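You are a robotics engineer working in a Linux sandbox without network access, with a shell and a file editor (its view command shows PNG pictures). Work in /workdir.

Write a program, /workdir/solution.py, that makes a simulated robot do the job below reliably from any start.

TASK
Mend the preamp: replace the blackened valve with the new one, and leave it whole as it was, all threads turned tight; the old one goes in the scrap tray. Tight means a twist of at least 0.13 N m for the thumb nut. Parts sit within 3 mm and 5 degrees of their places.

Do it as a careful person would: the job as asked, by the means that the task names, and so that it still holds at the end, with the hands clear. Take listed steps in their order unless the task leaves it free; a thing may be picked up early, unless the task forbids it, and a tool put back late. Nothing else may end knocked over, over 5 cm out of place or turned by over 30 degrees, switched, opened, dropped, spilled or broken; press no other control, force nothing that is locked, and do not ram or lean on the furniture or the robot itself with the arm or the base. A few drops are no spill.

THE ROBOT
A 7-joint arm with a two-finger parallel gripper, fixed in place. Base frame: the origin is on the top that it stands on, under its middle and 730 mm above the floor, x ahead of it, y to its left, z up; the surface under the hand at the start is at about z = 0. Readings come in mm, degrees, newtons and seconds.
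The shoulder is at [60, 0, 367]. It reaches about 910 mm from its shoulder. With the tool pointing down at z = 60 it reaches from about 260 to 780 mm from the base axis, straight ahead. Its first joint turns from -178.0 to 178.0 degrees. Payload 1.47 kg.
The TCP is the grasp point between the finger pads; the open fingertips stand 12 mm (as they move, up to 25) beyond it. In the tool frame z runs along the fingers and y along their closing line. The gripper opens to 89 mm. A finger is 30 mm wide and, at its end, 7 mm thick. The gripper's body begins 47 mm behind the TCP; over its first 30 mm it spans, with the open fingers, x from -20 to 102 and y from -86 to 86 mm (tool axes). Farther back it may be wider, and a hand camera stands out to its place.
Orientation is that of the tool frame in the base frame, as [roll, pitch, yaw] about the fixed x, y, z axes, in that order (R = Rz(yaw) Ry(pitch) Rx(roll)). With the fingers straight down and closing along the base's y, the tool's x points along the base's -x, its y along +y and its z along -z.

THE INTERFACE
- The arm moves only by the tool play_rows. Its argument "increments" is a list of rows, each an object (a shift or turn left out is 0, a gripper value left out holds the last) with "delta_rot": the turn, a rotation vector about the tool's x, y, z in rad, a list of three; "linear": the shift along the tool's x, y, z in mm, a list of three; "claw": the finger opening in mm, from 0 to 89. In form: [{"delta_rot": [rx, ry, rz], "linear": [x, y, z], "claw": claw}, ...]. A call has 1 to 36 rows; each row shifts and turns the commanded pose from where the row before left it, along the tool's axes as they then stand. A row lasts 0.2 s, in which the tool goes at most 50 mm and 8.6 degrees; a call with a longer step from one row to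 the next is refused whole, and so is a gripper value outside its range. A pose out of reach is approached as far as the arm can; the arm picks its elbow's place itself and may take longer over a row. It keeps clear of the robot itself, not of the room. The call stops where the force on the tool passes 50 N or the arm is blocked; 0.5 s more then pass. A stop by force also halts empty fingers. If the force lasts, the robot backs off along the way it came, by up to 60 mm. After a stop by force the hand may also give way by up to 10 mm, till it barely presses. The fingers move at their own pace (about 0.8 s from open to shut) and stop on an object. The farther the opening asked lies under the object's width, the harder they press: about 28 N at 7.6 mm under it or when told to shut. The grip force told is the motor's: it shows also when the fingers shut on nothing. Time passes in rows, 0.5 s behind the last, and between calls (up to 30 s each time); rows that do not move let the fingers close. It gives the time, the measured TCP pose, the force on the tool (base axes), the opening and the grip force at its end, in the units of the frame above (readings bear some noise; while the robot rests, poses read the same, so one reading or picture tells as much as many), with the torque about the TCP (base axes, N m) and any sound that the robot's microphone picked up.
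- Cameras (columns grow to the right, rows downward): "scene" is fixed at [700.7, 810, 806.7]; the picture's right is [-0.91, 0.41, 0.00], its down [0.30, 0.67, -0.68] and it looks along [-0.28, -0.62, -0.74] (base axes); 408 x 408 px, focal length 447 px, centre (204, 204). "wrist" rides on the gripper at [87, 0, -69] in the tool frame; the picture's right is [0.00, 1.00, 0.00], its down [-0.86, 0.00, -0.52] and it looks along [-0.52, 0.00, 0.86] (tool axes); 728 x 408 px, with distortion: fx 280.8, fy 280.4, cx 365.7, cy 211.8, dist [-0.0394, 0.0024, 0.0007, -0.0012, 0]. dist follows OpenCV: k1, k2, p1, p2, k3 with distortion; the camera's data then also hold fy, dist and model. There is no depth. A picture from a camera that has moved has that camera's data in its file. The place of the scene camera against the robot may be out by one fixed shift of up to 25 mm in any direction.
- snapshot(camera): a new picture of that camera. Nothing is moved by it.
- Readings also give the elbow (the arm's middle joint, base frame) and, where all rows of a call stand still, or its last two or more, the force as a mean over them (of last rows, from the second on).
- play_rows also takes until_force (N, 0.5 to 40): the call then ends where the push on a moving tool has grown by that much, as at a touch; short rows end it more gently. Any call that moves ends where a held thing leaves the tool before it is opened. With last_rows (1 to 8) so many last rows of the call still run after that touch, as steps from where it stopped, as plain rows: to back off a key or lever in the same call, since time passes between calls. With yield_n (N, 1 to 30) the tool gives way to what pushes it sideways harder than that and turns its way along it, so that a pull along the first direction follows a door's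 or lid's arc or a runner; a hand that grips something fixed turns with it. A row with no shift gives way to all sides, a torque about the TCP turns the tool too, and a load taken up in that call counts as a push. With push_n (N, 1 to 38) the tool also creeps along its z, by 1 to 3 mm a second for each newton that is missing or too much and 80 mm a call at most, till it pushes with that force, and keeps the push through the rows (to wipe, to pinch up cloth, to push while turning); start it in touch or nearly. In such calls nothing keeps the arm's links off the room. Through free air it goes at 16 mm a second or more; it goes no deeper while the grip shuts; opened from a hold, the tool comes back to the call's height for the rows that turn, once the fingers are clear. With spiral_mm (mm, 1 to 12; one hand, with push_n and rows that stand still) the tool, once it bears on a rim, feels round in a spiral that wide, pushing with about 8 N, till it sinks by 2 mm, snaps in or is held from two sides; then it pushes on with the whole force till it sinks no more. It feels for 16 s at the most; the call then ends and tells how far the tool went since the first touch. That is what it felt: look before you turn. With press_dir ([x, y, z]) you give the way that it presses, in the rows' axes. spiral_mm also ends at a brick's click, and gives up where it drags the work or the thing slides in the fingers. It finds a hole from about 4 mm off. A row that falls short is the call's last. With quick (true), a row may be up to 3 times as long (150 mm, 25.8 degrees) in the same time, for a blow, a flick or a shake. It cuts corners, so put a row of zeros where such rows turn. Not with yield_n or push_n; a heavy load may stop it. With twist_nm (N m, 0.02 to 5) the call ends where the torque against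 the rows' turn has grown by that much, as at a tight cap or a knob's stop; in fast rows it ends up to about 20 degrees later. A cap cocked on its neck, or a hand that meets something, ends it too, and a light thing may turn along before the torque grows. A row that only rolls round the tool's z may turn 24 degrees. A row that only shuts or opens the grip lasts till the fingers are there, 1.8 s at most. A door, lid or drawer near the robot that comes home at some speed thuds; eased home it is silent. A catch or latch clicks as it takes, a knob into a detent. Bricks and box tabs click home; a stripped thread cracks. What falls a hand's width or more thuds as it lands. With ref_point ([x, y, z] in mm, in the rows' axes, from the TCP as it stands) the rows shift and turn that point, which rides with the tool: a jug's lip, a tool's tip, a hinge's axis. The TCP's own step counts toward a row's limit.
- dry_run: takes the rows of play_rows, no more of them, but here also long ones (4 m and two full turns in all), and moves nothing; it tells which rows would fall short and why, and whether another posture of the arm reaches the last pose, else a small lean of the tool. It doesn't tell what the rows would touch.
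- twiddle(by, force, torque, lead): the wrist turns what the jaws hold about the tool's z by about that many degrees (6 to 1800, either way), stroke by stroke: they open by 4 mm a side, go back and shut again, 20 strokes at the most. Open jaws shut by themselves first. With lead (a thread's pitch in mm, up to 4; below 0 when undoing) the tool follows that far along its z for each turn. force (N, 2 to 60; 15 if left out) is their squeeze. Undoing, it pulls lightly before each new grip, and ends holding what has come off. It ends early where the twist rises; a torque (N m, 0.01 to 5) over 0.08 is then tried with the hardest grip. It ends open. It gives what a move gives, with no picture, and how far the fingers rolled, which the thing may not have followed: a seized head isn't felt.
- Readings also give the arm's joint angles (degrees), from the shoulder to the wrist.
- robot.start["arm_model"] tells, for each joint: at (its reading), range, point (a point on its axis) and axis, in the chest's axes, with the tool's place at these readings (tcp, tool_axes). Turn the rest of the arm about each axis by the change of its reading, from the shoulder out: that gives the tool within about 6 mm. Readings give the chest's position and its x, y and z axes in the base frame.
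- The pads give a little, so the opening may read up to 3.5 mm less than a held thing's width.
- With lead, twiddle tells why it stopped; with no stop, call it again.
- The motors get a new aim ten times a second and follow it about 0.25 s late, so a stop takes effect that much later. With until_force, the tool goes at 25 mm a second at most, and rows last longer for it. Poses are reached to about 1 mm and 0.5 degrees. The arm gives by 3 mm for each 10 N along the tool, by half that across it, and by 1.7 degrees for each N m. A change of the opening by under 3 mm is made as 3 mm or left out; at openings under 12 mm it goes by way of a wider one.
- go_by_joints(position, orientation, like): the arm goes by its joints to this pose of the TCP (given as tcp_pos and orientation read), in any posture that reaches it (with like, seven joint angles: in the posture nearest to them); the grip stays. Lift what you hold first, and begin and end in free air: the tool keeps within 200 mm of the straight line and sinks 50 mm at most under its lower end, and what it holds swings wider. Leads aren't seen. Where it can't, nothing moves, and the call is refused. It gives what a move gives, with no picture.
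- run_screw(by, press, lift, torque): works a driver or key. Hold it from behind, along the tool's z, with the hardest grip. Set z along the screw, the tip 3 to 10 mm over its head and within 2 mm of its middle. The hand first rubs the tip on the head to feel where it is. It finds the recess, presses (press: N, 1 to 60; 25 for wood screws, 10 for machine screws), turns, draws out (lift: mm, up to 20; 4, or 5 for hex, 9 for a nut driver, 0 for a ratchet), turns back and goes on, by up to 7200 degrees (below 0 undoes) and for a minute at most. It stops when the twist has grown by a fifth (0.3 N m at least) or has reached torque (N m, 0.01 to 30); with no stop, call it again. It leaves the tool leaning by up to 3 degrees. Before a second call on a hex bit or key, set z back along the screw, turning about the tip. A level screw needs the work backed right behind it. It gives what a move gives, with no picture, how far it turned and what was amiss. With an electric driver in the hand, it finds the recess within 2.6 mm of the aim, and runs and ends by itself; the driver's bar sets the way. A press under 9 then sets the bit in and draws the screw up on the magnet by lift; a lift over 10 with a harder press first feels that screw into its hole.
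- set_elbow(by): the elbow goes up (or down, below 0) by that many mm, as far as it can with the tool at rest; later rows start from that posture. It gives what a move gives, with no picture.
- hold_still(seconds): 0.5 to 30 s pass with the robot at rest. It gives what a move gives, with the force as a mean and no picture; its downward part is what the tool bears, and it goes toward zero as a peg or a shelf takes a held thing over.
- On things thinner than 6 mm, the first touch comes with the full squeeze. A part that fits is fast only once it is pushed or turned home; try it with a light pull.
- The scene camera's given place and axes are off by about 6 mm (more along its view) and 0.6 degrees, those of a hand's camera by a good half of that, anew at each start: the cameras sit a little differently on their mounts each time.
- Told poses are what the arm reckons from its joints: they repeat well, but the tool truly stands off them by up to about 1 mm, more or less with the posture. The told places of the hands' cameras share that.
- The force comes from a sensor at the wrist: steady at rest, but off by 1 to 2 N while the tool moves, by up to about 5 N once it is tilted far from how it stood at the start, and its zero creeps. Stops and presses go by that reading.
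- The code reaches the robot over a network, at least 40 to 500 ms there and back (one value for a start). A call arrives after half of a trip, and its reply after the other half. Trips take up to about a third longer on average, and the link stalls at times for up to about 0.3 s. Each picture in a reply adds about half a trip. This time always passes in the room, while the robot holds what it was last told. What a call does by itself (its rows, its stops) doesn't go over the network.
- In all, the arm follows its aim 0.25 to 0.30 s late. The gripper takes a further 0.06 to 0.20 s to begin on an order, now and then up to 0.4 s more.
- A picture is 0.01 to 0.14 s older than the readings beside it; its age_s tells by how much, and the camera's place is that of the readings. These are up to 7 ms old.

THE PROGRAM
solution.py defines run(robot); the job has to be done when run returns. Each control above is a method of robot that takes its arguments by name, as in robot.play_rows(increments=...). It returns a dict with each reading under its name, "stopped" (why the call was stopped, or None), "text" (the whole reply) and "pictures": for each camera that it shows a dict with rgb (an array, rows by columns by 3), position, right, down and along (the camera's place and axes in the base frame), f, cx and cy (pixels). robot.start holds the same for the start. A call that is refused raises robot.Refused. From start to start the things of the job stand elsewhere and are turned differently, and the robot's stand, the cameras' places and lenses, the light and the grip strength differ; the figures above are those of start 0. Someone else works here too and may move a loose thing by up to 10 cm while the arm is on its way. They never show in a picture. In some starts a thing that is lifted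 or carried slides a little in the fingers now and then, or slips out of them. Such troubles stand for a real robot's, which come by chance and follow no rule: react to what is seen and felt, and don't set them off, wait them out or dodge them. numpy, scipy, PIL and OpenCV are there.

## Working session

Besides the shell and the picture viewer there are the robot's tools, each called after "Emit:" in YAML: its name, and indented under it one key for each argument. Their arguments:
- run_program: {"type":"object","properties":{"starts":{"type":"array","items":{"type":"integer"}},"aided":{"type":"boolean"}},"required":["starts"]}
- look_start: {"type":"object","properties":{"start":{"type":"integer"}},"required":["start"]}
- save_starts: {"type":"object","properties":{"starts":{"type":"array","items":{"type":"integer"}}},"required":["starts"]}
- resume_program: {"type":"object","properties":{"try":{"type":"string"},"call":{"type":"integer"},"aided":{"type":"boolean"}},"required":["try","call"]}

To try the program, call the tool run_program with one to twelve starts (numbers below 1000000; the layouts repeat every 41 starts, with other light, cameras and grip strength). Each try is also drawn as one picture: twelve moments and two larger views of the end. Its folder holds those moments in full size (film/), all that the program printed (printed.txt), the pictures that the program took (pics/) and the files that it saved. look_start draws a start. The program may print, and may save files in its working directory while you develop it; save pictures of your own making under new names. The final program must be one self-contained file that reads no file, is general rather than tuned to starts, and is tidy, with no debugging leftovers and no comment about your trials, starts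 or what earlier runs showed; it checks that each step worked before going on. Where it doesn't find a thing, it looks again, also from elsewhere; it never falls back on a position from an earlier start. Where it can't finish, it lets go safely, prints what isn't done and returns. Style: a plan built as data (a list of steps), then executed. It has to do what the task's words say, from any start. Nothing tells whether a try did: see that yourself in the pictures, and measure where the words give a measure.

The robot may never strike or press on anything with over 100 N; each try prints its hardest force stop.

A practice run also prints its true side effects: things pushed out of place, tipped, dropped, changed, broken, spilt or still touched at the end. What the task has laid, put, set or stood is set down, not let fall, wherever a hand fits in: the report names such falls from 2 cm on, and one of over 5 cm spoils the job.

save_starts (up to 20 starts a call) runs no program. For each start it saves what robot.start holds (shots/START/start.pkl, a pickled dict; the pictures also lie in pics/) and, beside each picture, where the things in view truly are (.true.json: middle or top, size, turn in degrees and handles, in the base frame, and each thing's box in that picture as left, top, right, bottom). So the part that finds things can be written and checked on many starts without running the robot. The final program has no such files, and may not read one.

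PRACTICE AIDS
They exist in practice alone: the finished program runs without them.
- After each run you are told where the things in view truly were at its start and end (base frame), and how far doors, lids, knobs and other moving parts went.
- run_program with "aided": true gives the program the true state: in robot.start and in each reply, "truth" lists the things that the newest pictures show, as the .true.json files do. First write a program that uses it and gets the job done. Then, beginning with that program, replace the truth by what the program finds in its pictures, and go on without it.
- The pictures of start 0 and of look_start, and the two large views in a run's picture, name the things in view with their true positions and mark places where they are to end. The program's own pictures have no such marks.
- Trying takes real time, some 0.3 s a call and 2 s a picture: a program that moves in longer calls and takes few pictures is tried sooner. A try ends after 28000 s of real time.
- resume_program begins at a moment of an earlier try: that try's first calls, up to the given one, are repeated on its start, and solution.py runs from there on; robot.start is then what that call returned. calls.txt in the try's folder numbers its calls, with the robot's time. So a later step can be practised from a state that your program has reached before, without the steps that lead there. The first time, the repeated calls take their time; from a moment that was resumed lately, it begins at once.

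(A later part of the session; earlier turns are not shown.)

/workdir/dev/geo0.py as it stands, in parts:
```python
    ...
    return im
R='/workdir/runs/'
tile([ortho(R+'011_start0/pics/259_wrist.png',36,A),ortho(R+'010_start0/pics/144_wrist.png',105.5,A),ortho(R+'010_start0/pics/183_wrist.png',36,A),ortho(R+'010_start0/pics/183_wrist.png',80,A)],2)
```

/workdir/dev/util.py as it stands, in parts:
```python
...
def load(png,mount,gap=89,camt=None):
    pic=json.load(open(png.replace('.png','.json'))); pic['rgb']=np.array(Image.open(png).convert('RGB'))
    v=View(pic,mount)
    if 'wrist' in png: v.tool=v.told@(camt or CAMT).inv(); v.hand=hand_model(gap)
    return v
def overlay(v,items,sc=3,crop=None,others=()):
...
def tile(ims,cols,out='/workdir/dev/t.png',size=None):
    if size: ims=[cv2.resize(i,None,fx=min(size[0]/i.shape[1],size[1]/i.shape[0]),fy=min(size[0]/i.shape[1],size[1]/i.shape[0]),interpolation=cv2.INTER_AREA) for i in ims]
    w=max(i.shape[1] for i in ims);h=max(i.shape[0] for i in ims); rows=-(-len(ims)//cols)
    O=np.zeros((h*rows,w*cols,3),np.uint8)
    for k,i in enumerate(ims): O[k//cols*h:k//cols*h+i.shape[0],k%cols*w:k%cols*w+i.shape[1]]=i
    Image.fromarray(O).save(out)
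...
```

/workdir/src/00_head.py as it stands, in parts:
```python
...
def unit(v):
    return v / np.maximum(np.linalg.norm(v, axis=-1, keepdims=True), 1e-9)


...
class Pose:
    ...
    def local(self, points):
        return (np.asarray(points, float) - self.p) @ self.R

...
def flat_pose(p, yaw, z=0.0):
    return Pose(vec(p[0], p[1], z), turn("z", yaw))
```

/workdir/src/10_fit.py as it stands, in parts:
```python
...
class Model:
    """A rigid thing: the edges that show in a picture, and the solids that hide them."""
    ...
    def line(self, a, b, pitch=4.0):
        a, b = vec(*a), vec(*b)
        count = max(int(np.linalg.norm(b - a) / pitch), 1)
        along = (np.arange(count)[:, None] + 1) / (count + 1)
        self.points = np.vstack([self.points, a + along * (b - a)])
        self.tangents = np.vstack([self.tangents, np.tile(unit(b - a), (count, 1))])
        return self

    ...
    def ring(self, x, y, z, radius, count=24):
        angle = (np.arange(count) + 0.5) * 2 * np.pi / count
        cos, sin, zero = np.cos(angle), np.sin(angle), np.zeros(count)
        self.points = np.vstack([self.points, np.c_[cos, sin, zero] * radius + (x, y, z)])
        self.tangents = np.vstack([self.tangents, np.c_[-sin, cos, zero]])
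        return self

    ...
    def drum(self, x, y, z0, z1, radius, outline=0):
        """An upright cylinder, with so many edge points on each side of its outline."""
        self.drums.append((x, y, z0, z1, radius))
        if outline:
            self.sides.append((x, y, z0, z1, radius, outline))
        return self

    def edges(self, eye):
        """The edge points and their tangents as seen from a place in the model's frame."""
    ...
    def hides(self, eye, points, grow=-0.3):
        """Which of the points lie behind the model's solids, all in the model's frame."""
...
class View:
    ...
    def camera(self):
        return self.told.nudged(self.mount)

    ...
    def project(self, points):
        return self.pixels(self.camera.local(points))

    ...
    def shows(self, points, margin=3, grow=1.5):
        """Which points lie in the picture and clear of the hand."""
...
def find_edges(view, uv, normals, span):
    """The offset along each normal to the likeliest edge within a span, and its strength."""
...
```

View /workdir/dev/t.png

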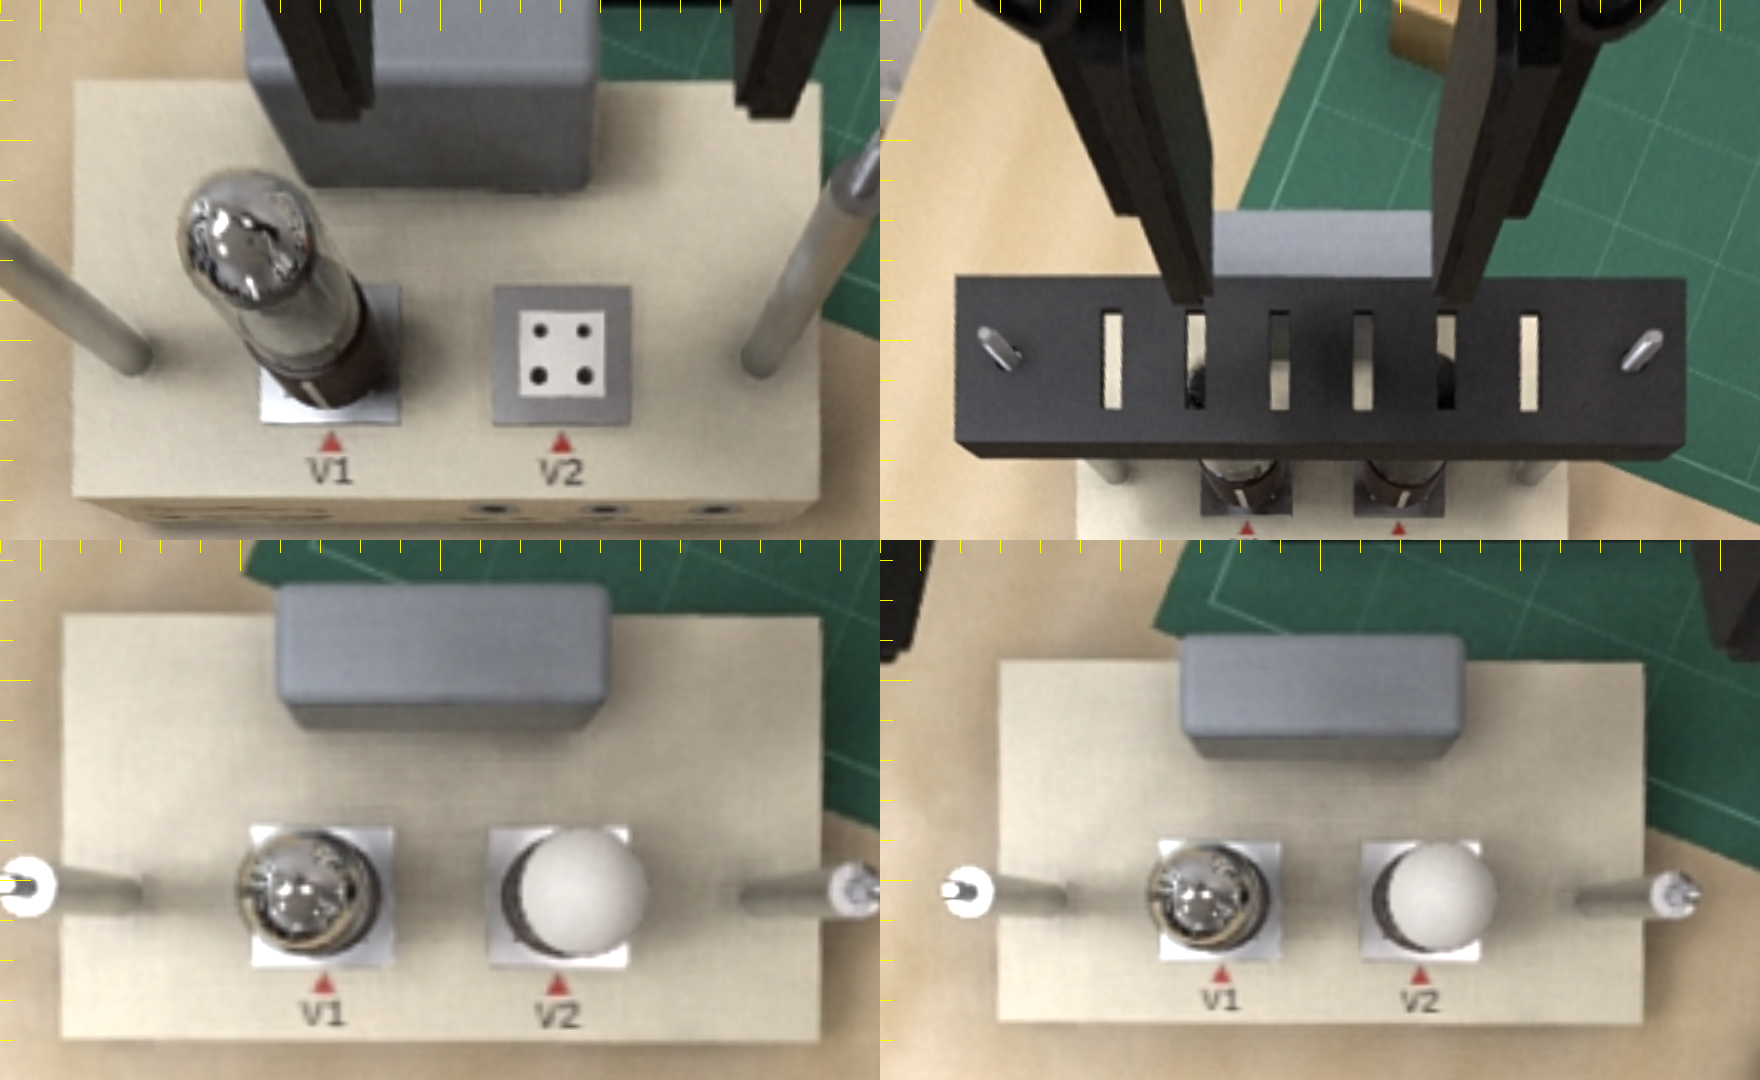

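```bash
cd /workdir; cat > dev/geo1.py <<'E'
from util import *
import util
from scipy.optimize import least_squares
R='/workdir/runs/'
D0=dict(cx=98,cy0=-37,cy1=73,ch=33,ph=18,pz=35,sx=30,qh=11.5,qz=36,hb=6.0,hs=5.7,rb=2.3,rs=1.9,ty0=-20,ty1=-26,tw=3,
 gx=96,gy=22,gz=105.5,gb=95.5,s0=11,sp=22,sw=2.6,sy=13,nx=82,nr=10,nz=118.5,nb=105.5,hr=2.7,pr=5.5,pt=103,st=115,sr=2.5)
def build(D,state):
    d=type('D',(),D); m=Model(); tags=[]
    def tag(n): tags.extend([n]*(len(m.points)-len(tags)))
    def L(a,b,n): m.line(a,b,np.linalg.norm(vec(*a)-vec(*b))/(n+.5))
    def O(x0,x1,y0,y1,z,nx,ny): L((x0,y0,z),(x1,y0,z),nx);L((x0,y1,z),(x1,y1,z),nx);L((x0,y0,z),(x0,y1,z),ny);L((x1,y0,z),(x1,y1,z),ny)
    O(-d.cx,d.cx,d.cy0,d.cy1,d.ch,30,18); tag('chassis'); m.box(-d.cx,d.cx,d.cy0,d.cy1,0,d.ch).box(-38,38,36,66,0,76)
    for s in(-1,1):
        x=s*d.sx; O(x-d.ph,x+d.ph,-d.ph,d.ph,d.pz,8,8); tag('plate')
        L((x,d.ty0,d.ch),(x-d.tw,d.ty1,d.ch),2);L((x,d.ty0,d.ch),(x+d.tw,d.ty1,d.ch),2);L((x-d.tw,d.ty1,d.ch),(x+d.tw,d.ty1,d.ch),2); tag('tri')
        if s==1 and 'empty' in state:
            O(x-d.qh,x+d.qh,-d.qh,d.qh,d.qz,6,6); tag('ceramic')
            for t in(-1,1): m.ring(x+t*d.hb,-d.hb,d.qz,d.rb,8).ring(x+t*d.hs,d.hs,d.qz,d.rs,8)
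            tag('holes')
        else: m.drum(x,0,36,98,16)
        m.drum(s*d.nx,0,d.ch,d.pt,d.pr,outline=8)
    if 'guard' in state:
        O(-d.gx,d.gx,-d.gy,d.gy,d.gz,30,8); L((-d.gx,-d.gy,d.gb),(d.gx,-d.gy,d.gb),30);L((-d.gx,d.gy,d.gb),(d.gx,d.gy,d.gb),30); tag('guard')
        m.box(-d.gx,d.gx,-d.gy,d.gy,d.gb,d.gz)
        for s in(-1,1):
            for k in range(3):
                x=s*(d.s0+k*d.sp); O(x-d.sw,x+d.sw,-d.sy,d.sy,d.gz,1,5)
        tag('slots')
    if 'nuts' in state:
        for s in(-1,1):
            m.ring(s*d.nx,0,d.nz,d.nr).ring(s*d.nx,0,d.nb+.1,d.nr).ring(s*d.nx,0,d.nz,d.hr,10).drum(s*d.nx,0,d.nb,d.nz,d.nr,outline=3)
        tag('nuts')
    return m,tags
pics=[(f'005_start0/pics/{n}',89,'guard nuts',0) for n in('002','004','007','009','011','021')]+[('006_start0/pics/026',60,'guard nuts',0),('006_start0/pics/037',0,'guard nuts',0),('006_start0/pics/042',50,'guard nuts',0),('006_start0/pics/045',50,'guard nuts',0)]
pics+=[('010_start0/pics/144',40,'guard',1),('010_start0/pics/146',65,'guard',1),('010_start0/pics/134',20,'guard',1)]+[(f'010_start0/pics/{n}',89,'',1) for n in(168,170,172,175,177,179,181,183)]+[(f'011_start0/pics/{n}',45,'empty',2) for n in (256,259,261)]
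mount=np.zeros(6); mount[2]=-5
V=[load(R+p[0]+'_wrist.png',mount,p[1]) for p in pics]
poses=[flat_pose((537.7,379),-113.8),flat_pose((537,379.3),-113.3),flat_pose((537,379.3),-113.3)]
if __name__=='__main__':
  keys=[k for k in D0 if k not in('cx','gx','st','sr')]; D=dict(D0)
  x=np.r_[[D[k] for k in keys],mount,np.ravel([[*p.p[:2],p.yaw] for p in poses]),0,0,np.zeros(6*len(V))]; x0=x.copy(); n=len(keys)
  def setx(x):
    D.update(zip(keys,x[:n]))
    for i,v in enumerate(V): v.mount=x[n:n+6]+x[n+17+6*i:n+23+6*i]*POSE_SLACK; v.centre=vec(365.7,211.8)+x[n+15:n+17]*0
    return [flat_pose(x[n+6+3*i:],x[n+8+3*i]) for i in range(3)],{s:build(D,s) for s in set(p[2] for p in pics)}
  for span in (8,6,4,3,2,1.5,1.5):
    ps,ms=setx(x); obs=[]
    for v,p in zip(V,pics):
        m=ms[p[2]][0]; A=ps[p[3]]; eye=A.local(v.camera.p); P,T=m.edges(eye); k=np.where(v.shows(A(P),span+2)&~m.hides(eye,P))[0]
        uv=v.project(A(P[k])); t=unit(v.project(A(P[k]+.01*T[k]))-uv); nn=t[:,::-1]*(1,-1); off,st=find_edges(v,uv,nn,span)
        obs.append((k,uv+nn*off[:,None],nn,np.sqrt(np.clip((st-.15)/.6,0,1)),len(P)))
    def res(x):
        ps,ms=setx(x); r=[]
        for v,p,(k,q,nn,w,N) in zip(V,pics,obs):
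            A=ps[p[3]]; P,T=ms[p[2]][0].edges(A.local(v.camera.p)); r.append(w*((v.project(A(P[np.minimum(k,len(P)-1)]))-q)*nn).sum(1)/(0.25*span))
        return np.concatenate(r+[(x[:n]-x0[:n])/(0.05*1 if span>5 else 2),x[n+15:]*1.0])
    s=least_squares(res,x,loss='cauchy',x_scale='jac',max_nfev=6); x=s.x
    print(span,np.median(np.abs(s.fun))*.25*span,x[n:n+3],x[n+3:n+6]*57.3,x[n+6:n+15])
  print({k:round(float(v),2) for k,v in D.items()}); print(np.abs(x[n+17:]).reshape(-1,6).mean(0))
  ps,ms=setx(x)
  tile([overlay(V[i],[(ms[pics[i][2]][0],ps[pics[i][3]])],crop='auto') for i in (2,11,17,22)],2,size=(950,600))
  pickle.dump((x[n:n+6],D),open('geo1.pkl','wb'))
E
cd dev; time python3 geo1.py
```

```text
8 1.7939794576161097 [ 1.54 -0.89 -5.84] [-1.77 -0.8   0.33] [ 540.15  376.94 -113.71  536.85  377.05 -113.35  537.64  377.12 -112.74]
6 0.6747944466669188 [ 1.55 -0.79 -5.57] [-1.68 -0.76  0.35] [ 539.49  377.22 -114.04  536.49  377.39 -114.19  537.45  377.34 -114.04]
4 0.3851859083969402 [ 1.51 -0.72 -5.45] [-1.63 -0.74  0.39] [ 539.4   377.29 -114.26  536.44  377.44 -114.12  537.39  377.45 -114.01]
3 0.2565922054660836 [ 1.23  0.25 -4.79] [-0.81 -0.52  0.57] [ 538.24  378.31 -114.46  535.86  378.67 -114.24  536.88  378.21 -114.19]
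2 0.23202956933709012 [ 1.21  0.31 -4.72] [-0.75 -0.52  0.54] [ 538.2   378.3  -114.42  535.83  378.69 -114.22  536.85  378.24 -114.17]
1.5 0.18718487760158076 [ 0.28  1.93 -3.74] [ 0.13 -0.33  0.13] [ 537.36  378.32 -113.96  536.37  378.48 -113.73  537.04  378.44 -113.76]
1.5 0.19085302948950672 [ 0.28  1.93 -3.74] [ 0.13 -0.33  0.13] [ 537.36  378.32 -113.96  536.37  378.48 -113.73  537.04  378.44 -113.76]
{'cx': 98.0, 'cy0': -36.81, 'cy1': 73.09, 'ch': 30.75, 'ph': 17.92, 'pz': 33.42, 'sx': 30.11, 'qh': 11.02, 'qz': 33.87, 'hb': 5.78, 'hs': 5.73, 'rb': 2.01, 'rs': 1.5, 'ty0': -18.66, 'ty1': -24.46, 'tw': 2.98, 'gx': 96.0, 'gy': 21.91, 'gz': 103.1, 'gb': 92.98, 's0': 10.95, 'sp': 21.97, 'sw': 2.46, 'sy': 13.11, 'nx': 82.2, 'nr': 9.44, 'nz': 116.26, 'nb': 103.39, 'hr': 2.57, 'pr': 5.36, 'pt': 342.52, 'st': 115.0, 'sr': 2.5}
[ 0.92  5.43  1.97 10.94  1.39  0.44]
real	0m37.986s
user	0m40.747s
sys	0m0.508s
```

View /workdir/dev/t.png

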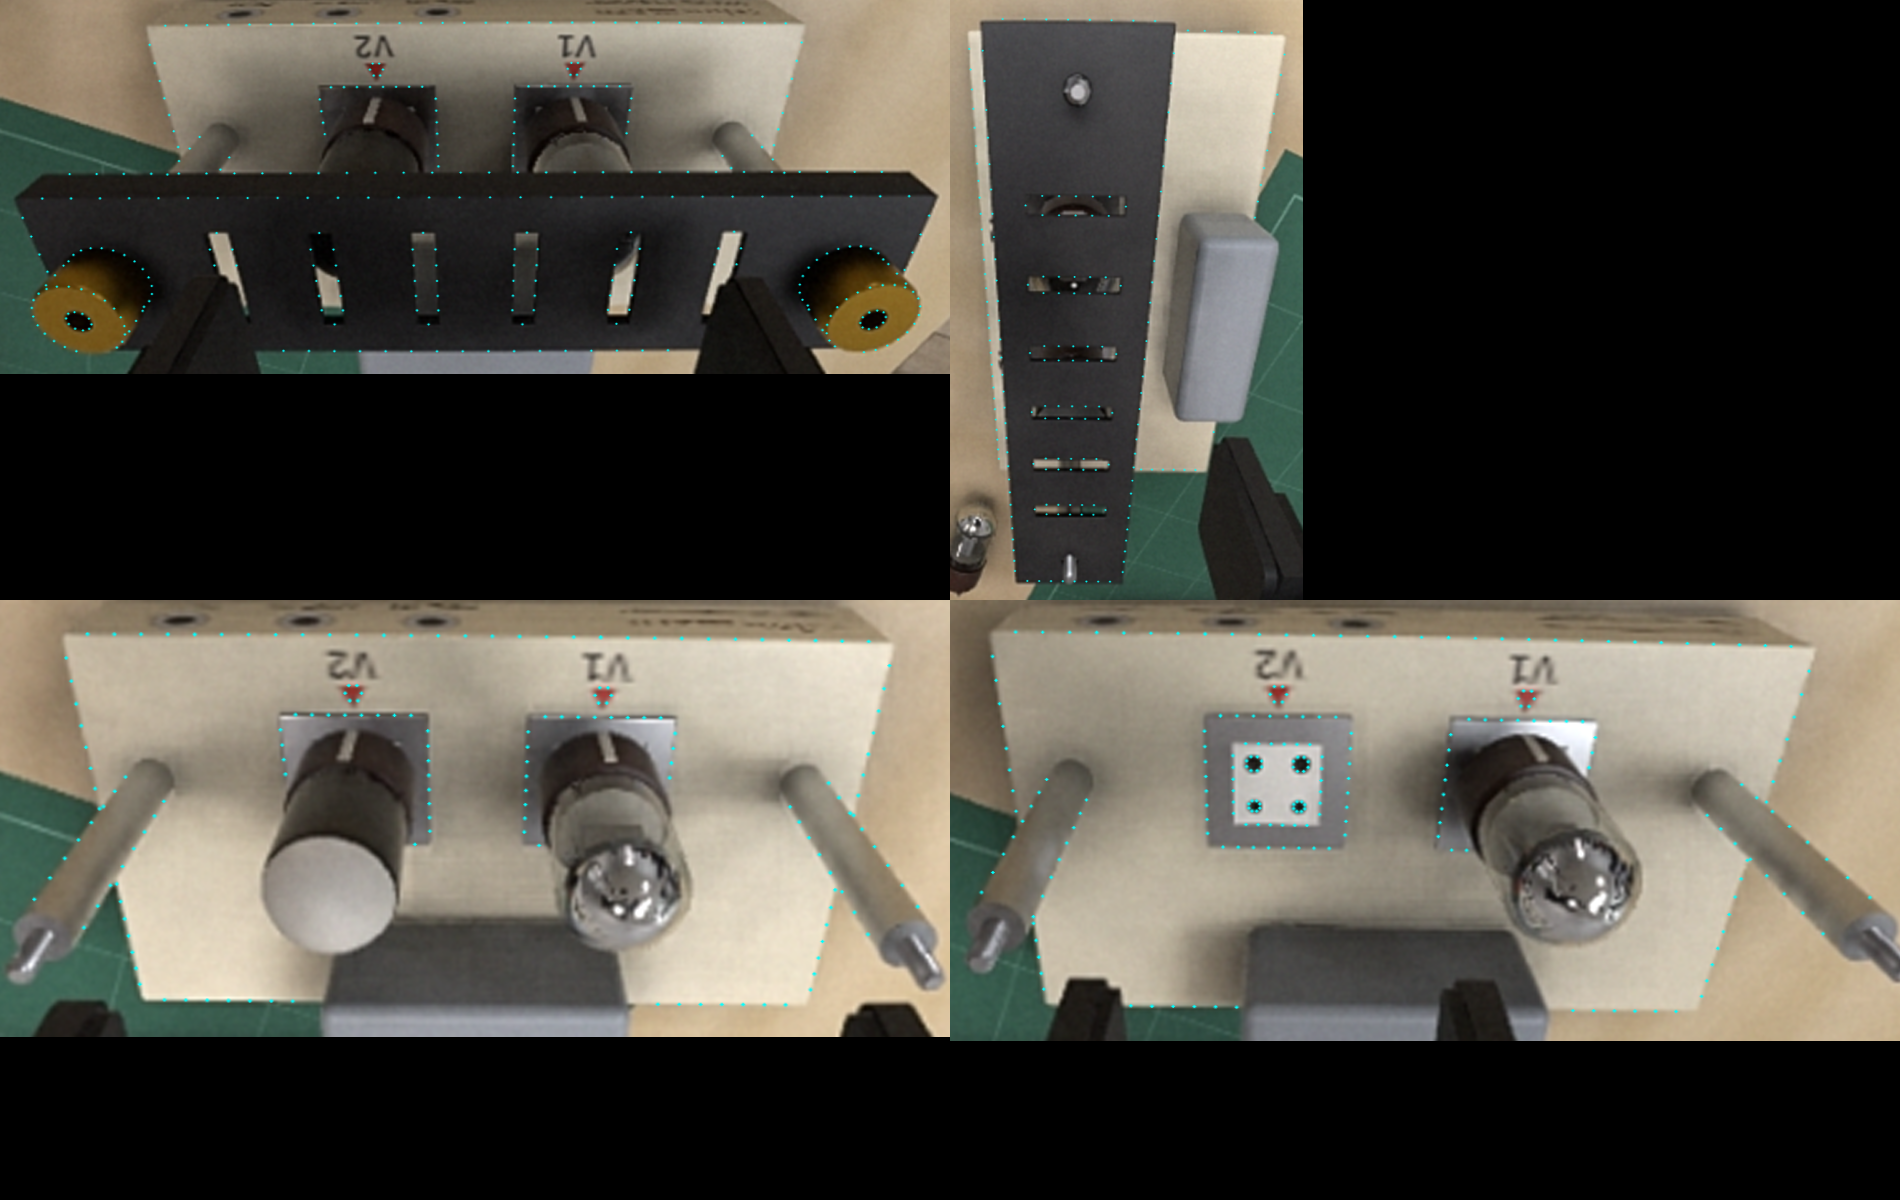

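```bash
cd /workdir/dev; python3 - <<'E'
s=open('geo1.py').read()
s=s.replace("not in('cx','gx','st','sr')","not in('cx','gx','st','sr','pt','gz')").replace("gz=105.5","gz=105.4")
s=s.replace("x[n+15:n+17]*0","x[n+15:n+17]")
s=s.replace("""    s=least_squares(res,x,loss='cauchy',x_scale='jac',max_nfev=6); x=s.x
    print(span,np.median(np.abs(s.fun))*.25*span,""","""    r=res(x); J=np.stack([(res(x+1e-5*e)-r)/1e-5 for e in np.eye(len(x))],1); N=len(r)-len(x)+15; d=np.zeros(len(x))
    for it in range(5):
        w=1/(1+(r+J@d)**2); w[N:]=1; d=-np.linalg.solve(J.T@(J*w[:,None]),J.T@(w*r))
    x=x+d
    print(span,np.median(np.abs(res(x)[:N]))*.25*span,x[n+15:n+17],""")
s=s.replace("(0.05*1 if span>5 else 2)","(0.2 if span>5 else 2)").replace("(8,6,4,3,2,1.5,1.5)","(8,6,4,3,2,2,1.5,1.5,1.5)")
s=s.replace("print(np.abs(x[n+17:]).reshape(-1,6).mean(0))","print(x[n+17:].reshape(-1,6).std(0)*POSE_SLACK*[1,1,1,57,57,57])")
open('geo1.py','w').write(s)
E
python3 geo1.py
```

```text
8 0.6642782697760155 [-0.18 -0.5 ] [-0.55  2.06 -5.42] [-0.22 -0.23 -0.04] [ 537.39  377.96 -113.52  536.23  378.16 -113.47  536.31  377.88 -113.37]
6 0.25041339161928944 [-0.55  0.11] [-0.71  3.06 -5.7 ] [-0.17 -0.27 -0.07] [ 537.04  378.   -113.71  536.16  378.11 -113.45  536.24  377.81 -113.51]
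4 0.21791603085044403 [-0.43 -0.09] [-0.63  3.   -5.71] [-0.16 -0.27 -0.05] [ 537.01  378.02 -113.74  536.13  378.14 -113.48  536.2   377.85 -113.53]
3 0.20905230153303606 [-0.38  0.01] [-0.58  3.04 -5.7 ] [-0.17 -0.27 -0.04] [ 537.02  378.03 -113.75  536.13  378.16 -113.49  536.21  377.87 -113.54]
2 0.1972028391704053 [-0.3   0.03] [-0.53  3.06 -5.69] [-0.16 -0.26 -0.04] [ 537.04  378.05 -113.75  536.15  378.19 -113.5   536.24  377.9  -113.54]
2 0.19069456699113918 [-0.3  -0.01] [-0.54  3.05 -5.68] [-0.16 -0.26 -0.04] [ 537.06  378.05 -113.75  536.15  378.19 -113.5   536.24  377.91 -113.54]
1.5 0.1865458046219639 [-0.24 -0.06] [-0.51  3.06 -5.67] [-0.14 -0.25 -0.04] [ 537.07  378.06 -113.75  536.17  378.21 -113.5   536.26  377.94 -113.54]
1.5 0.18264082965375605 [-0.23 -0.07] [-0.53  3.07 -5.67] [-0.14 -0.24 -0.04] [ 537.08  378.07 -113.75  536.18  378.21 -113.49  536.26  377.94 -113.53]
1.5 0.18415296732428332 [-0.23 -0.06] [-0.52  3.09 -5.66] [-0.14 -0.24 -0.04] [ 537.08  378.07 -113.74  536.18  378.21 -113.49  536.27  377.94 -113.53]
{'cx': 98.0, 'cy0': -36.86, 'cy1': 72.99, 'ch': 33.09, 'ph': 17.92, 'pz': 35.77, 'sx': 30.1, 'qh': 11.03, 'qz': 36.11, 'hb': 5.8, 'hs': 5.73, 'rb': 2.0, 'rs': 1.5, 'ty0': -18.68, 'ty1': -24.55, 'tw': 2.96, 'gx': 96.0, 'gy': 21.89, 'gz': 105.4, 'gb': 95.26, 's0': 10.98, 'sp': 21.97, 'sw': 2.52, 'sy': 13.09, 'nx': 82.17, 'nr': 9.43, 'nz': 118.57, 'nb': 105.69, 'hr': 2.57, 'pr': 5.36, 'pt': 103.0, 'st': 115.0, 'sr': 2.5}
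[0.14 0.16 0.21 0.03 0.02 0.01]
```

```bash
cd /workdir; ls; ls src dev runs; cat src/00_head.py; cat src/10_fit.py
```

```text
dev
pics
runs
shots
solution.py
src
start0
dev:
geo0.py
geo1.pkl
geo1.py
m0.png
m12.png
m24.png
m36.png
mont.py
reach.py
t.png
t2.png
tile.py
util.py
xlib.py

runs:
002_start1
005_start0
006_start0
007_start0
008_start0
009_start0
010_start0
011_start0
012_start0
013_start0
014_start0
015_start0
016_start0
017_start0

src:
00_head.py
10_fit.py
"""Mend the valve preamp: nuts off, guard off, valves swapped, guard on, nuts tight.

Things are found in the hand camera's pictures by fitting the edges of simple
models to them; the same fit calibrates the camera on its mount.  The job is a
list of steps (see make_plan), each of which checks its own result.
Lengths are in mm, angles in degrees unless they are rotation vectors.
"""
from dataclasses import dataclass, field

import cv2
import numpy as np
from scipy import ndimage
from scipy.spatial.transform import Rotation


class Failed(Exception):
    """A step did not work, and may be tried again."""


# ------------------------------------------------------------------ geometry

UP = np.array([0.0, 0.0, 1.0])


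def vec(*parts):
    return np.array(parts, float)


def unit(v):
    return v / np.maximum(np.linalg.norm(v, axis=-1, keepdims=True), 1e-9)


def turn(axis, degrees):
    return Rotation.from_euler(axis, degrees, degrees=True).as_matrix()


def turn_by(rotvec):
    return Rotation.from_rotvec(rotvec).as_matrix()


def turn_between(a, b):
    """The rotation vector, in a's axes, that takes the frame a to the frame b."""
    return Rotation.from_matrix(a.T @ b).as_rotvec()


def heading(degrees):
    return vec(np.cos(np.radians(degrees)), np.sin(np.radians(degrees)), 0)


def azimuth(v):
    return float(np.degrees(np.arctan2(v[1], v[0])))


def wrap(degrees):
    return (degrees + 180) % 360 - 180


def frame(z, x):
    """The frame with this z axis whose x axis lies nearest to x."""
    z = unit(z)
    x = unit(x - z * (x @ z))
    return np.column_stack([x, np.cross(z, x), z])


def downward(degrees, lean=0.0):
    """Fingers down with the camera toward an azimuth, then leant so that they point that way."""
    return frame(-UP, heading(degrees)) @ turn("y", lean)


@dataclass
class Pose:
    p: np.ndarray
    R: np.ndarray = field(default_factory=lambda: np.eye(3))

    def __matmul__(self, other):
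        return Pose(self.p + self.R @ other.p, self.R @ other.R)

    def __call__(self, points):
        return np.asarray(points, float) @ self.R.T + self.p

    def inv(self):
        return Pose(-self.R.T @ self.p, self.R.T)

    def local(self, points):
        return (np.asarray(points, float) - self.p) @ self.R

    def shifted(self, by):
        return Pose(self.p + by, self.R)

    def raised(self, by):
        return self.shifted(UP * by)

    def backed(self, by):
        return self.shifted(-self.R[:, 2] * by)

    def nudged(self, step):
        """Moved by a shift and a rotation vector in its own axes."""
        return self @ Pose(step[:3], turn_by(step[3:]))

    @property
    def yaw(self):
        return azimuth(self.R[:, 0])

    @property
    def tilt(self):
        return float(np.degrees(np.arccos(np.clip(self.R[2, 2], -1, 1))))


def flat_pose(p, yaw, z=0.0):
    return Pose(vec(p[0], p[1], z), turn("z", yaw))


# -------------------------------------------------------------------- models

def finger_tip(gap):
    """How far the fingertips stand beyond the TCP; they swing on 55 mm links."""
    return float(np.sqrt(55.0 ** 2 - (gap / 2 - 9) ** 2) - 30.0)


class Model:
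    """A rigid thing: the edges that show in a picture, and the solids that hide them."""

    def __init__(self):
        self.points, self.tangents = np.zeros((0, 3)), np.zeros((0, 3))
        self.sides, self.boxes, self.drums = [], [], []

    def line(self, a, b, pitch=4.0):
        a, b = vec(*a), vec(*b)
        count = max(int(np.linalg.norm(b - a) / pitch), 1)
        along = (np.arange(count)[:, None] + 1) / (count + 1)
        self.points = np.vstack([self.points, a + along * (b - a)])
        self.tangents = np.vstack([self.tangents, np.tile(unit(b - a), (count, 1))])
        return self

    def loop(self, corners, pitch=4.0):
        for a, b in zip(corners, corners[1:] + corners[:1]):
            self.line(a, b, pitch)
        return self

    def oblong(self, x0, x1, y0, y1, z, pitch=4.0):
        return self.loop([(x0, y0, z), (x1, y0, z), (x1, y1, z), (x0, y1, z)], pitch)

    def ring(self, x, y, z, radius, count=24):
        angle = (np.arange(count) + 0.5) * 2 * np.pi / count
        cos, sin, zero = np.cos(angle), np.sin(angle), np.zeros(count)
        self.points = np.vstack([self.points, np.c_[cos, sin, zero] * radius + (x, y, z)])
        self.tangents = np.vstack([self.tangents, np.c_[-sin, cos, zero]])
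        return self

    def box(self, x0, x1, y0, y1, z0, z1):
        self.boxes.append((vec(x0, y0, z0), vec(x1, y1, z1)))
        return self

    def drum(self, x, y, z0, z1, radius, outline=0):
        """An upright cylinder, with so many edge points on each side of its outline."""
        self.drums.append((x, y, z0, z1, radius))
        if outline:
            self.sides.append((x, y, z0, z1, radius, outline))
        return self

    def edges(self, eye):
        """The edge points and their tangents as seen from a place in the model's frame."""
        points, tangents = [self.points], [self.tangents]
        for x, y, z0, z1, radius, count in self.sides:
            to_eye = eye[:2] - (x, y)
            distance = np.linalg.norm(to_eye)
            if distance < 1.5 * radius:
                continue
            heights = np.linspace(z0, z1, count + 2)[1:-1]
            for sign in (-1, 1):
                angle = np.arctan2(to_eye[1], to_eye[0]) + sign * np.arccos(radius / distance)
                foot = vec(x + radius * np.cos(angle), y + radius * np.sin(angle), 0)
                points.append(foot + heights[:, None] * UP)
                tangents.append(np.tile(UP, (count, 1)))
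        return np.vstack(points), np.vstack(tangents)

    def hides(self, eye, points, grow=-0.3):
        """Which of the points lie behind the model's solids, all in the model's frame."""
        ray = points - eye
        ray[np.abs(ray) < 1e-9] = 1e-9
        end = 1 - 0.5 / np.linalg.norm(ray, axis=1)
        hidden = np.zeros(len(points), bool)
        for low, high in self.boxes:
            a, b = (low - grow - eye) / ray, (high + grow - eye) / ray
            enter, leave = np.minimum(a, b).max(1), np.maximum(a, b).min(1)
            hidden |= np.maximum(enter, 0) < np.minimum(leave, end)
        flat = (ray[:, :2] ** 2).sum(1)
        for x, y, z0, z1, radius in self.drums:
            off = eye[:2] - (x, y)
            middle = -(ray[:, :2] @ off) / flat
            half = np.sqrt(np.maximum(middle ** 2 - (off @ off - (radius + grow) ** 2) / flat, 0))
            a, b = (z0 - grow - eye[2]) / ray[:, 2], (z1 + grow - eye[2]) / ray[:, 2]
            enter = np.maximum(middle - half, np.minimum(a, b))
            leave = np.minimum(middle + half, np.maximum(a, b))
            hidden |= np.maximum(enter, 0) < np.minimum(leave, end)
        return hidden


def hand_model(gap):
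    """The fingers and the gripper's body, in the tool frame."""
    tip, half = finger_tip(gap), gap / 2
    model = Model().box(-38, 38, -55, 55, -160, -68)
    for inner, outer, width, z0, z1 in ((0, 7, 15, tip - 20, tip), (0, 15, 15, tip - 46, tip - 19),
                                        (4, 38, 18, tip - 72, tip - 46), (10, 70, 18, -100, tip - 62)):
        model.box(-width, width, half + inner, half + outer, z0, z1)
        model.box(-width, width, -half - outer, -half - inner, z0, z1)
    return model


# ------------------------------------------------------------------ pictures

class View:
    """A picture, with its camera's place and with the hand that shows in it."""

    def __init__(self, picture, mount=None, tool=None, gap=None):
        self.rgb = np.asarray(picture["rgb"], np.float32)
        self.told = Pose(np.array(picture["position"], float),
                         np.column_stack([picture[k] for k in ("right", "down", "along")]))
        self.focal = vec(picture["f"], picture.get("fy", picture["f"]))
        self.centre = vec(picture["cx"], picture["cy"]) - PIXEL_SHIFT
        self.dist = np.array(picture.get("dist", np.zeros(5)), float)
        self.mount = np.zeros(6) if mount is None else mount
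        self.tool = tool
        self.hand = None if tool is None else hand_model(gap)
        self.tone = np.sqrt(cv2.GaussianBlur(self.rgb, (0, 0), 0.6) + 10)

    @property
    def camera(self):
        return self.told.nudged(self.mount)

    def pixels(self, seen):
        """Where points that are given in the camera's frame show."""
        k1, k2, p1, p2, k3 = self.dist
        xy = np.clip(seen[..., :2] / np.maximum(seen[..., 2:], 1e-3), -2, 2)
        x, y = xy[..., 0], xy[..., 1]
        r2 = x * x + y * y
        gain = 1 + r2 * (k1 + r2 * (k2 + r2 * k3))
        return np.stack([x * gain + 2 * p1 * x * y + p2 * (r2 + 2 * x * x),
                         y * gain + p1 * (r2 + 2 * y * y) + 2 * p2 * x * y], -1) * self.focal + self.centre

    def project(self, points):
        return self.pixels(self.camera.local(points))

    def rays(self, pixels):
        """The directions, in the base frame, in which these pixels look."""
        target = np.asarray(pixels, float)
        xy = (target - self.centre) / self.focal
        for _ in range(8):
            seen = np.concatenate([xy, np.ones_like(xy[..., :1])], -1)
            xy = xy + (target - self.pixels(seen)) / self.focal
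        return unit(np.concatenate([xy, np.ones_like(xy[..., :1])], -1)) @ self.camera.R.T

    def at_height(self, pixels, z):
        rays, eye = self.rays(pixels), self.camera.p
        return eye + rays * ((z - eye[2]) / np.minimum(rays[..., 2:], -1e-3))

    def shows(self, points, margin=3, grow=1.5):
        """Which points lie in the picture and clear of the hand."""
        seen = self.camera.local(points)
        uv = self.pixels(seen)
        rows, columns = self.rgb.shape[:2]
        inside = (seen[:, 2] > 10) & np.all((uv > margin) & (uv < vec(columns, rows) - 1 - margin), 1)
        if self.hand is not None:
            inside &= ~self.hand.hides(self.tool.local(self.camera.p), self.tool.local(points), grow)
        return inside

    def sample(self, image, uv):
        """The image's values at these pixels, interpolated."""
        flat = uv.reshape(-1, 2).astype(np.float32)
        padded = np.resize(flat, (len(flat) // 1024 + 1, 1024, 2))
        values = cv2.remap(image, padded, None, cv2.INTER_LINEAR, borderMode=cv2.BORDER_REPLICATE)
        return values.reshape(-1, *image.shape[2:])[:len(flat)].reshape(uv.shape[:-1] + image.shape[2:])

    def colours(self, points):
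        return self.sample(self.rgb, self.project(points))


PIXEL_SHIFT = 0.0


# ----------------------------------------------------------------- edge fits

def find_edges(view, uv, normals, span):
    """The offset along each normal to the likeliest edge within a span, and its strength."""
    steps = np.arange(-span - 1.5, span + 1.6, 0.5)
    tangents = normals[:, ::-1] * (1, -1)
    lines = uv[:, None] + steps[:, None] * normals[:, None]
    profile = sum(view.sample(view.tone, lines + side * tangents[:, None]) for side in (-0.8, 0, 0.8)) / 3
    slope = np.linalg.norm(profile[:, 2:] - profile[:, :-2], axis=2)
    before, middle, after = slope[:, :-2], slope[:, 1:-1], slope[:, 2:]
    offsets = steps[2:-2]
    score = np.where((middle >= before) & (middle > after), np.sqrt(middle), 0)
    score = score * np.exp(-0.5 * (offsets / (0.8 * span)) ** 2)
    at = np.arange(len(uv)), score.argmax(1)
    bend = np.minimum(before[at] - 2 * middle[at] + after[at], -1e-6)
    offset = offsets[at[1]] + np.clip(0.25 * (before[at] - after[at]) / bend, -0.25, 0.25)
    return offset, np.where(score[at] > 0, middle[at], 0)


def edge_rows(view, model, pose, span, others=()):
    """A model's visible edge points: their offsets in pixels, weights and derivatives.

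    The derivatives are by the model's pose and by the camera's mount, each in its own axes.
    """
    camera = view.camera
    eye = pose.local(camera.p)
    points, tangents = model.edges(eye)
    world = pose(points)
    keep = view.shows(world, margin=span + 2) & ~model.hides(eye, points)
    for other, where in others:
        keep &= ~other.hides(where.local(camera.p), where.local(world), grow=1.0)
    points, tangents, seen = points[keep], tangents[keep], camera.local(world[keep])
    if not len(points):
        return np.zeros(0), np.zeros(0), np.zeros((0, 12))
    to_camera = camera.R.T @ pose.R
    uv = view.pixels(seen)
    slopes = np.stack([view.pixels(seen + 0.01 * axis) - uv for axis in np.eye(3)], -1) / 0.01
    along = unit(np.einsum("nij,nj->ni", slopes, tangents @ to_camera.T))
    normals = along[:, ::-1] * (1, -1)
    offset, strength = find_edges(view, uv, normals, span)
    by_camera = np.einsum("ni,nij->nj", normals, slopes)
    by_model = by_camera @ to_camera
    rows = np.hstack([by_model, np.cross(points, by_model), -by_camera, -np.cross(seen, by_camera)])
    return offset, np.clip((strength - 0.15) / 0.6, 0, 1), rows


FREE = 1e4
ON_BENCH = vec(FREE, FREE, 1e-3, 1e-5, 1e-5, FREE)
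MOUNT_SLACK = vec(4, 4, 4, 0.008, 0.008, 0.008)
POSE_SLACK = vec(0.25, 0.25, 0.25, 0.0006, 0.0006, 0.0006)


def fit(views, model, pose, slack=ON_BENCH, spans=(8, 6, 4, 3, 2, 2, 1.5), others=(), calibrate=False):
    """Move a model till its edges lie on those of the views.

    slack says how far the pose may stray from the guess, along and about its own axes.
    With calibrate, the views' shared mount is fitted as well.
    Returns the pose and the share of the model's edge points that found an edge.
    """
    guess, mount, match = pose, views[0].mount, 0.0
    count = 12 if calibrate else 6
    prior = np.r_[slack, MOUNT_SLACK][:count] ** -2.0
    for span in spans:
        normal = np.diag(prior)
        strayed = np.r_[guess.R.T @ (pose.p - guess.p), turn_between(guess.R, pose.R), mount]
        pull = -prior * strayed[:count]
        found = []
        for view in views:
            offset, weight, rows = edge_rows(view, model, pose, span, others)
            found.append((np.abs(offset) < 1.0) & (weight > 0.1))
            weight = weight / (1 + (offset / (0.35 * span)) ** 2) / (0.4 * span) ** 2
            block, wish = rows.T @ (rows * weight[:, None]), rows.T @ (weight * offset)
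            if len(views) > 1:
                # Each view's own pose is a little off, which limits what it can tell.
                spread = block[:, 6:] @ np.linalg.inv(block[6:, 6:] + np.diag(POSE_SLACK ** -2.0))
                block, wish = block - spread @ block[6:], wish - spread @ wish[6:]
            normal, pull = normal + block[:count, :count], pull + wish[:count]
        step = np.linalg.solve(normal, pull)
        pose = pose.nudged(step[:6])
        if calibrate:
            mount += step[6:]
        found = np.concatenate(found)
        match = found.sum() / max(len(found), 12)
    return pose, match
```

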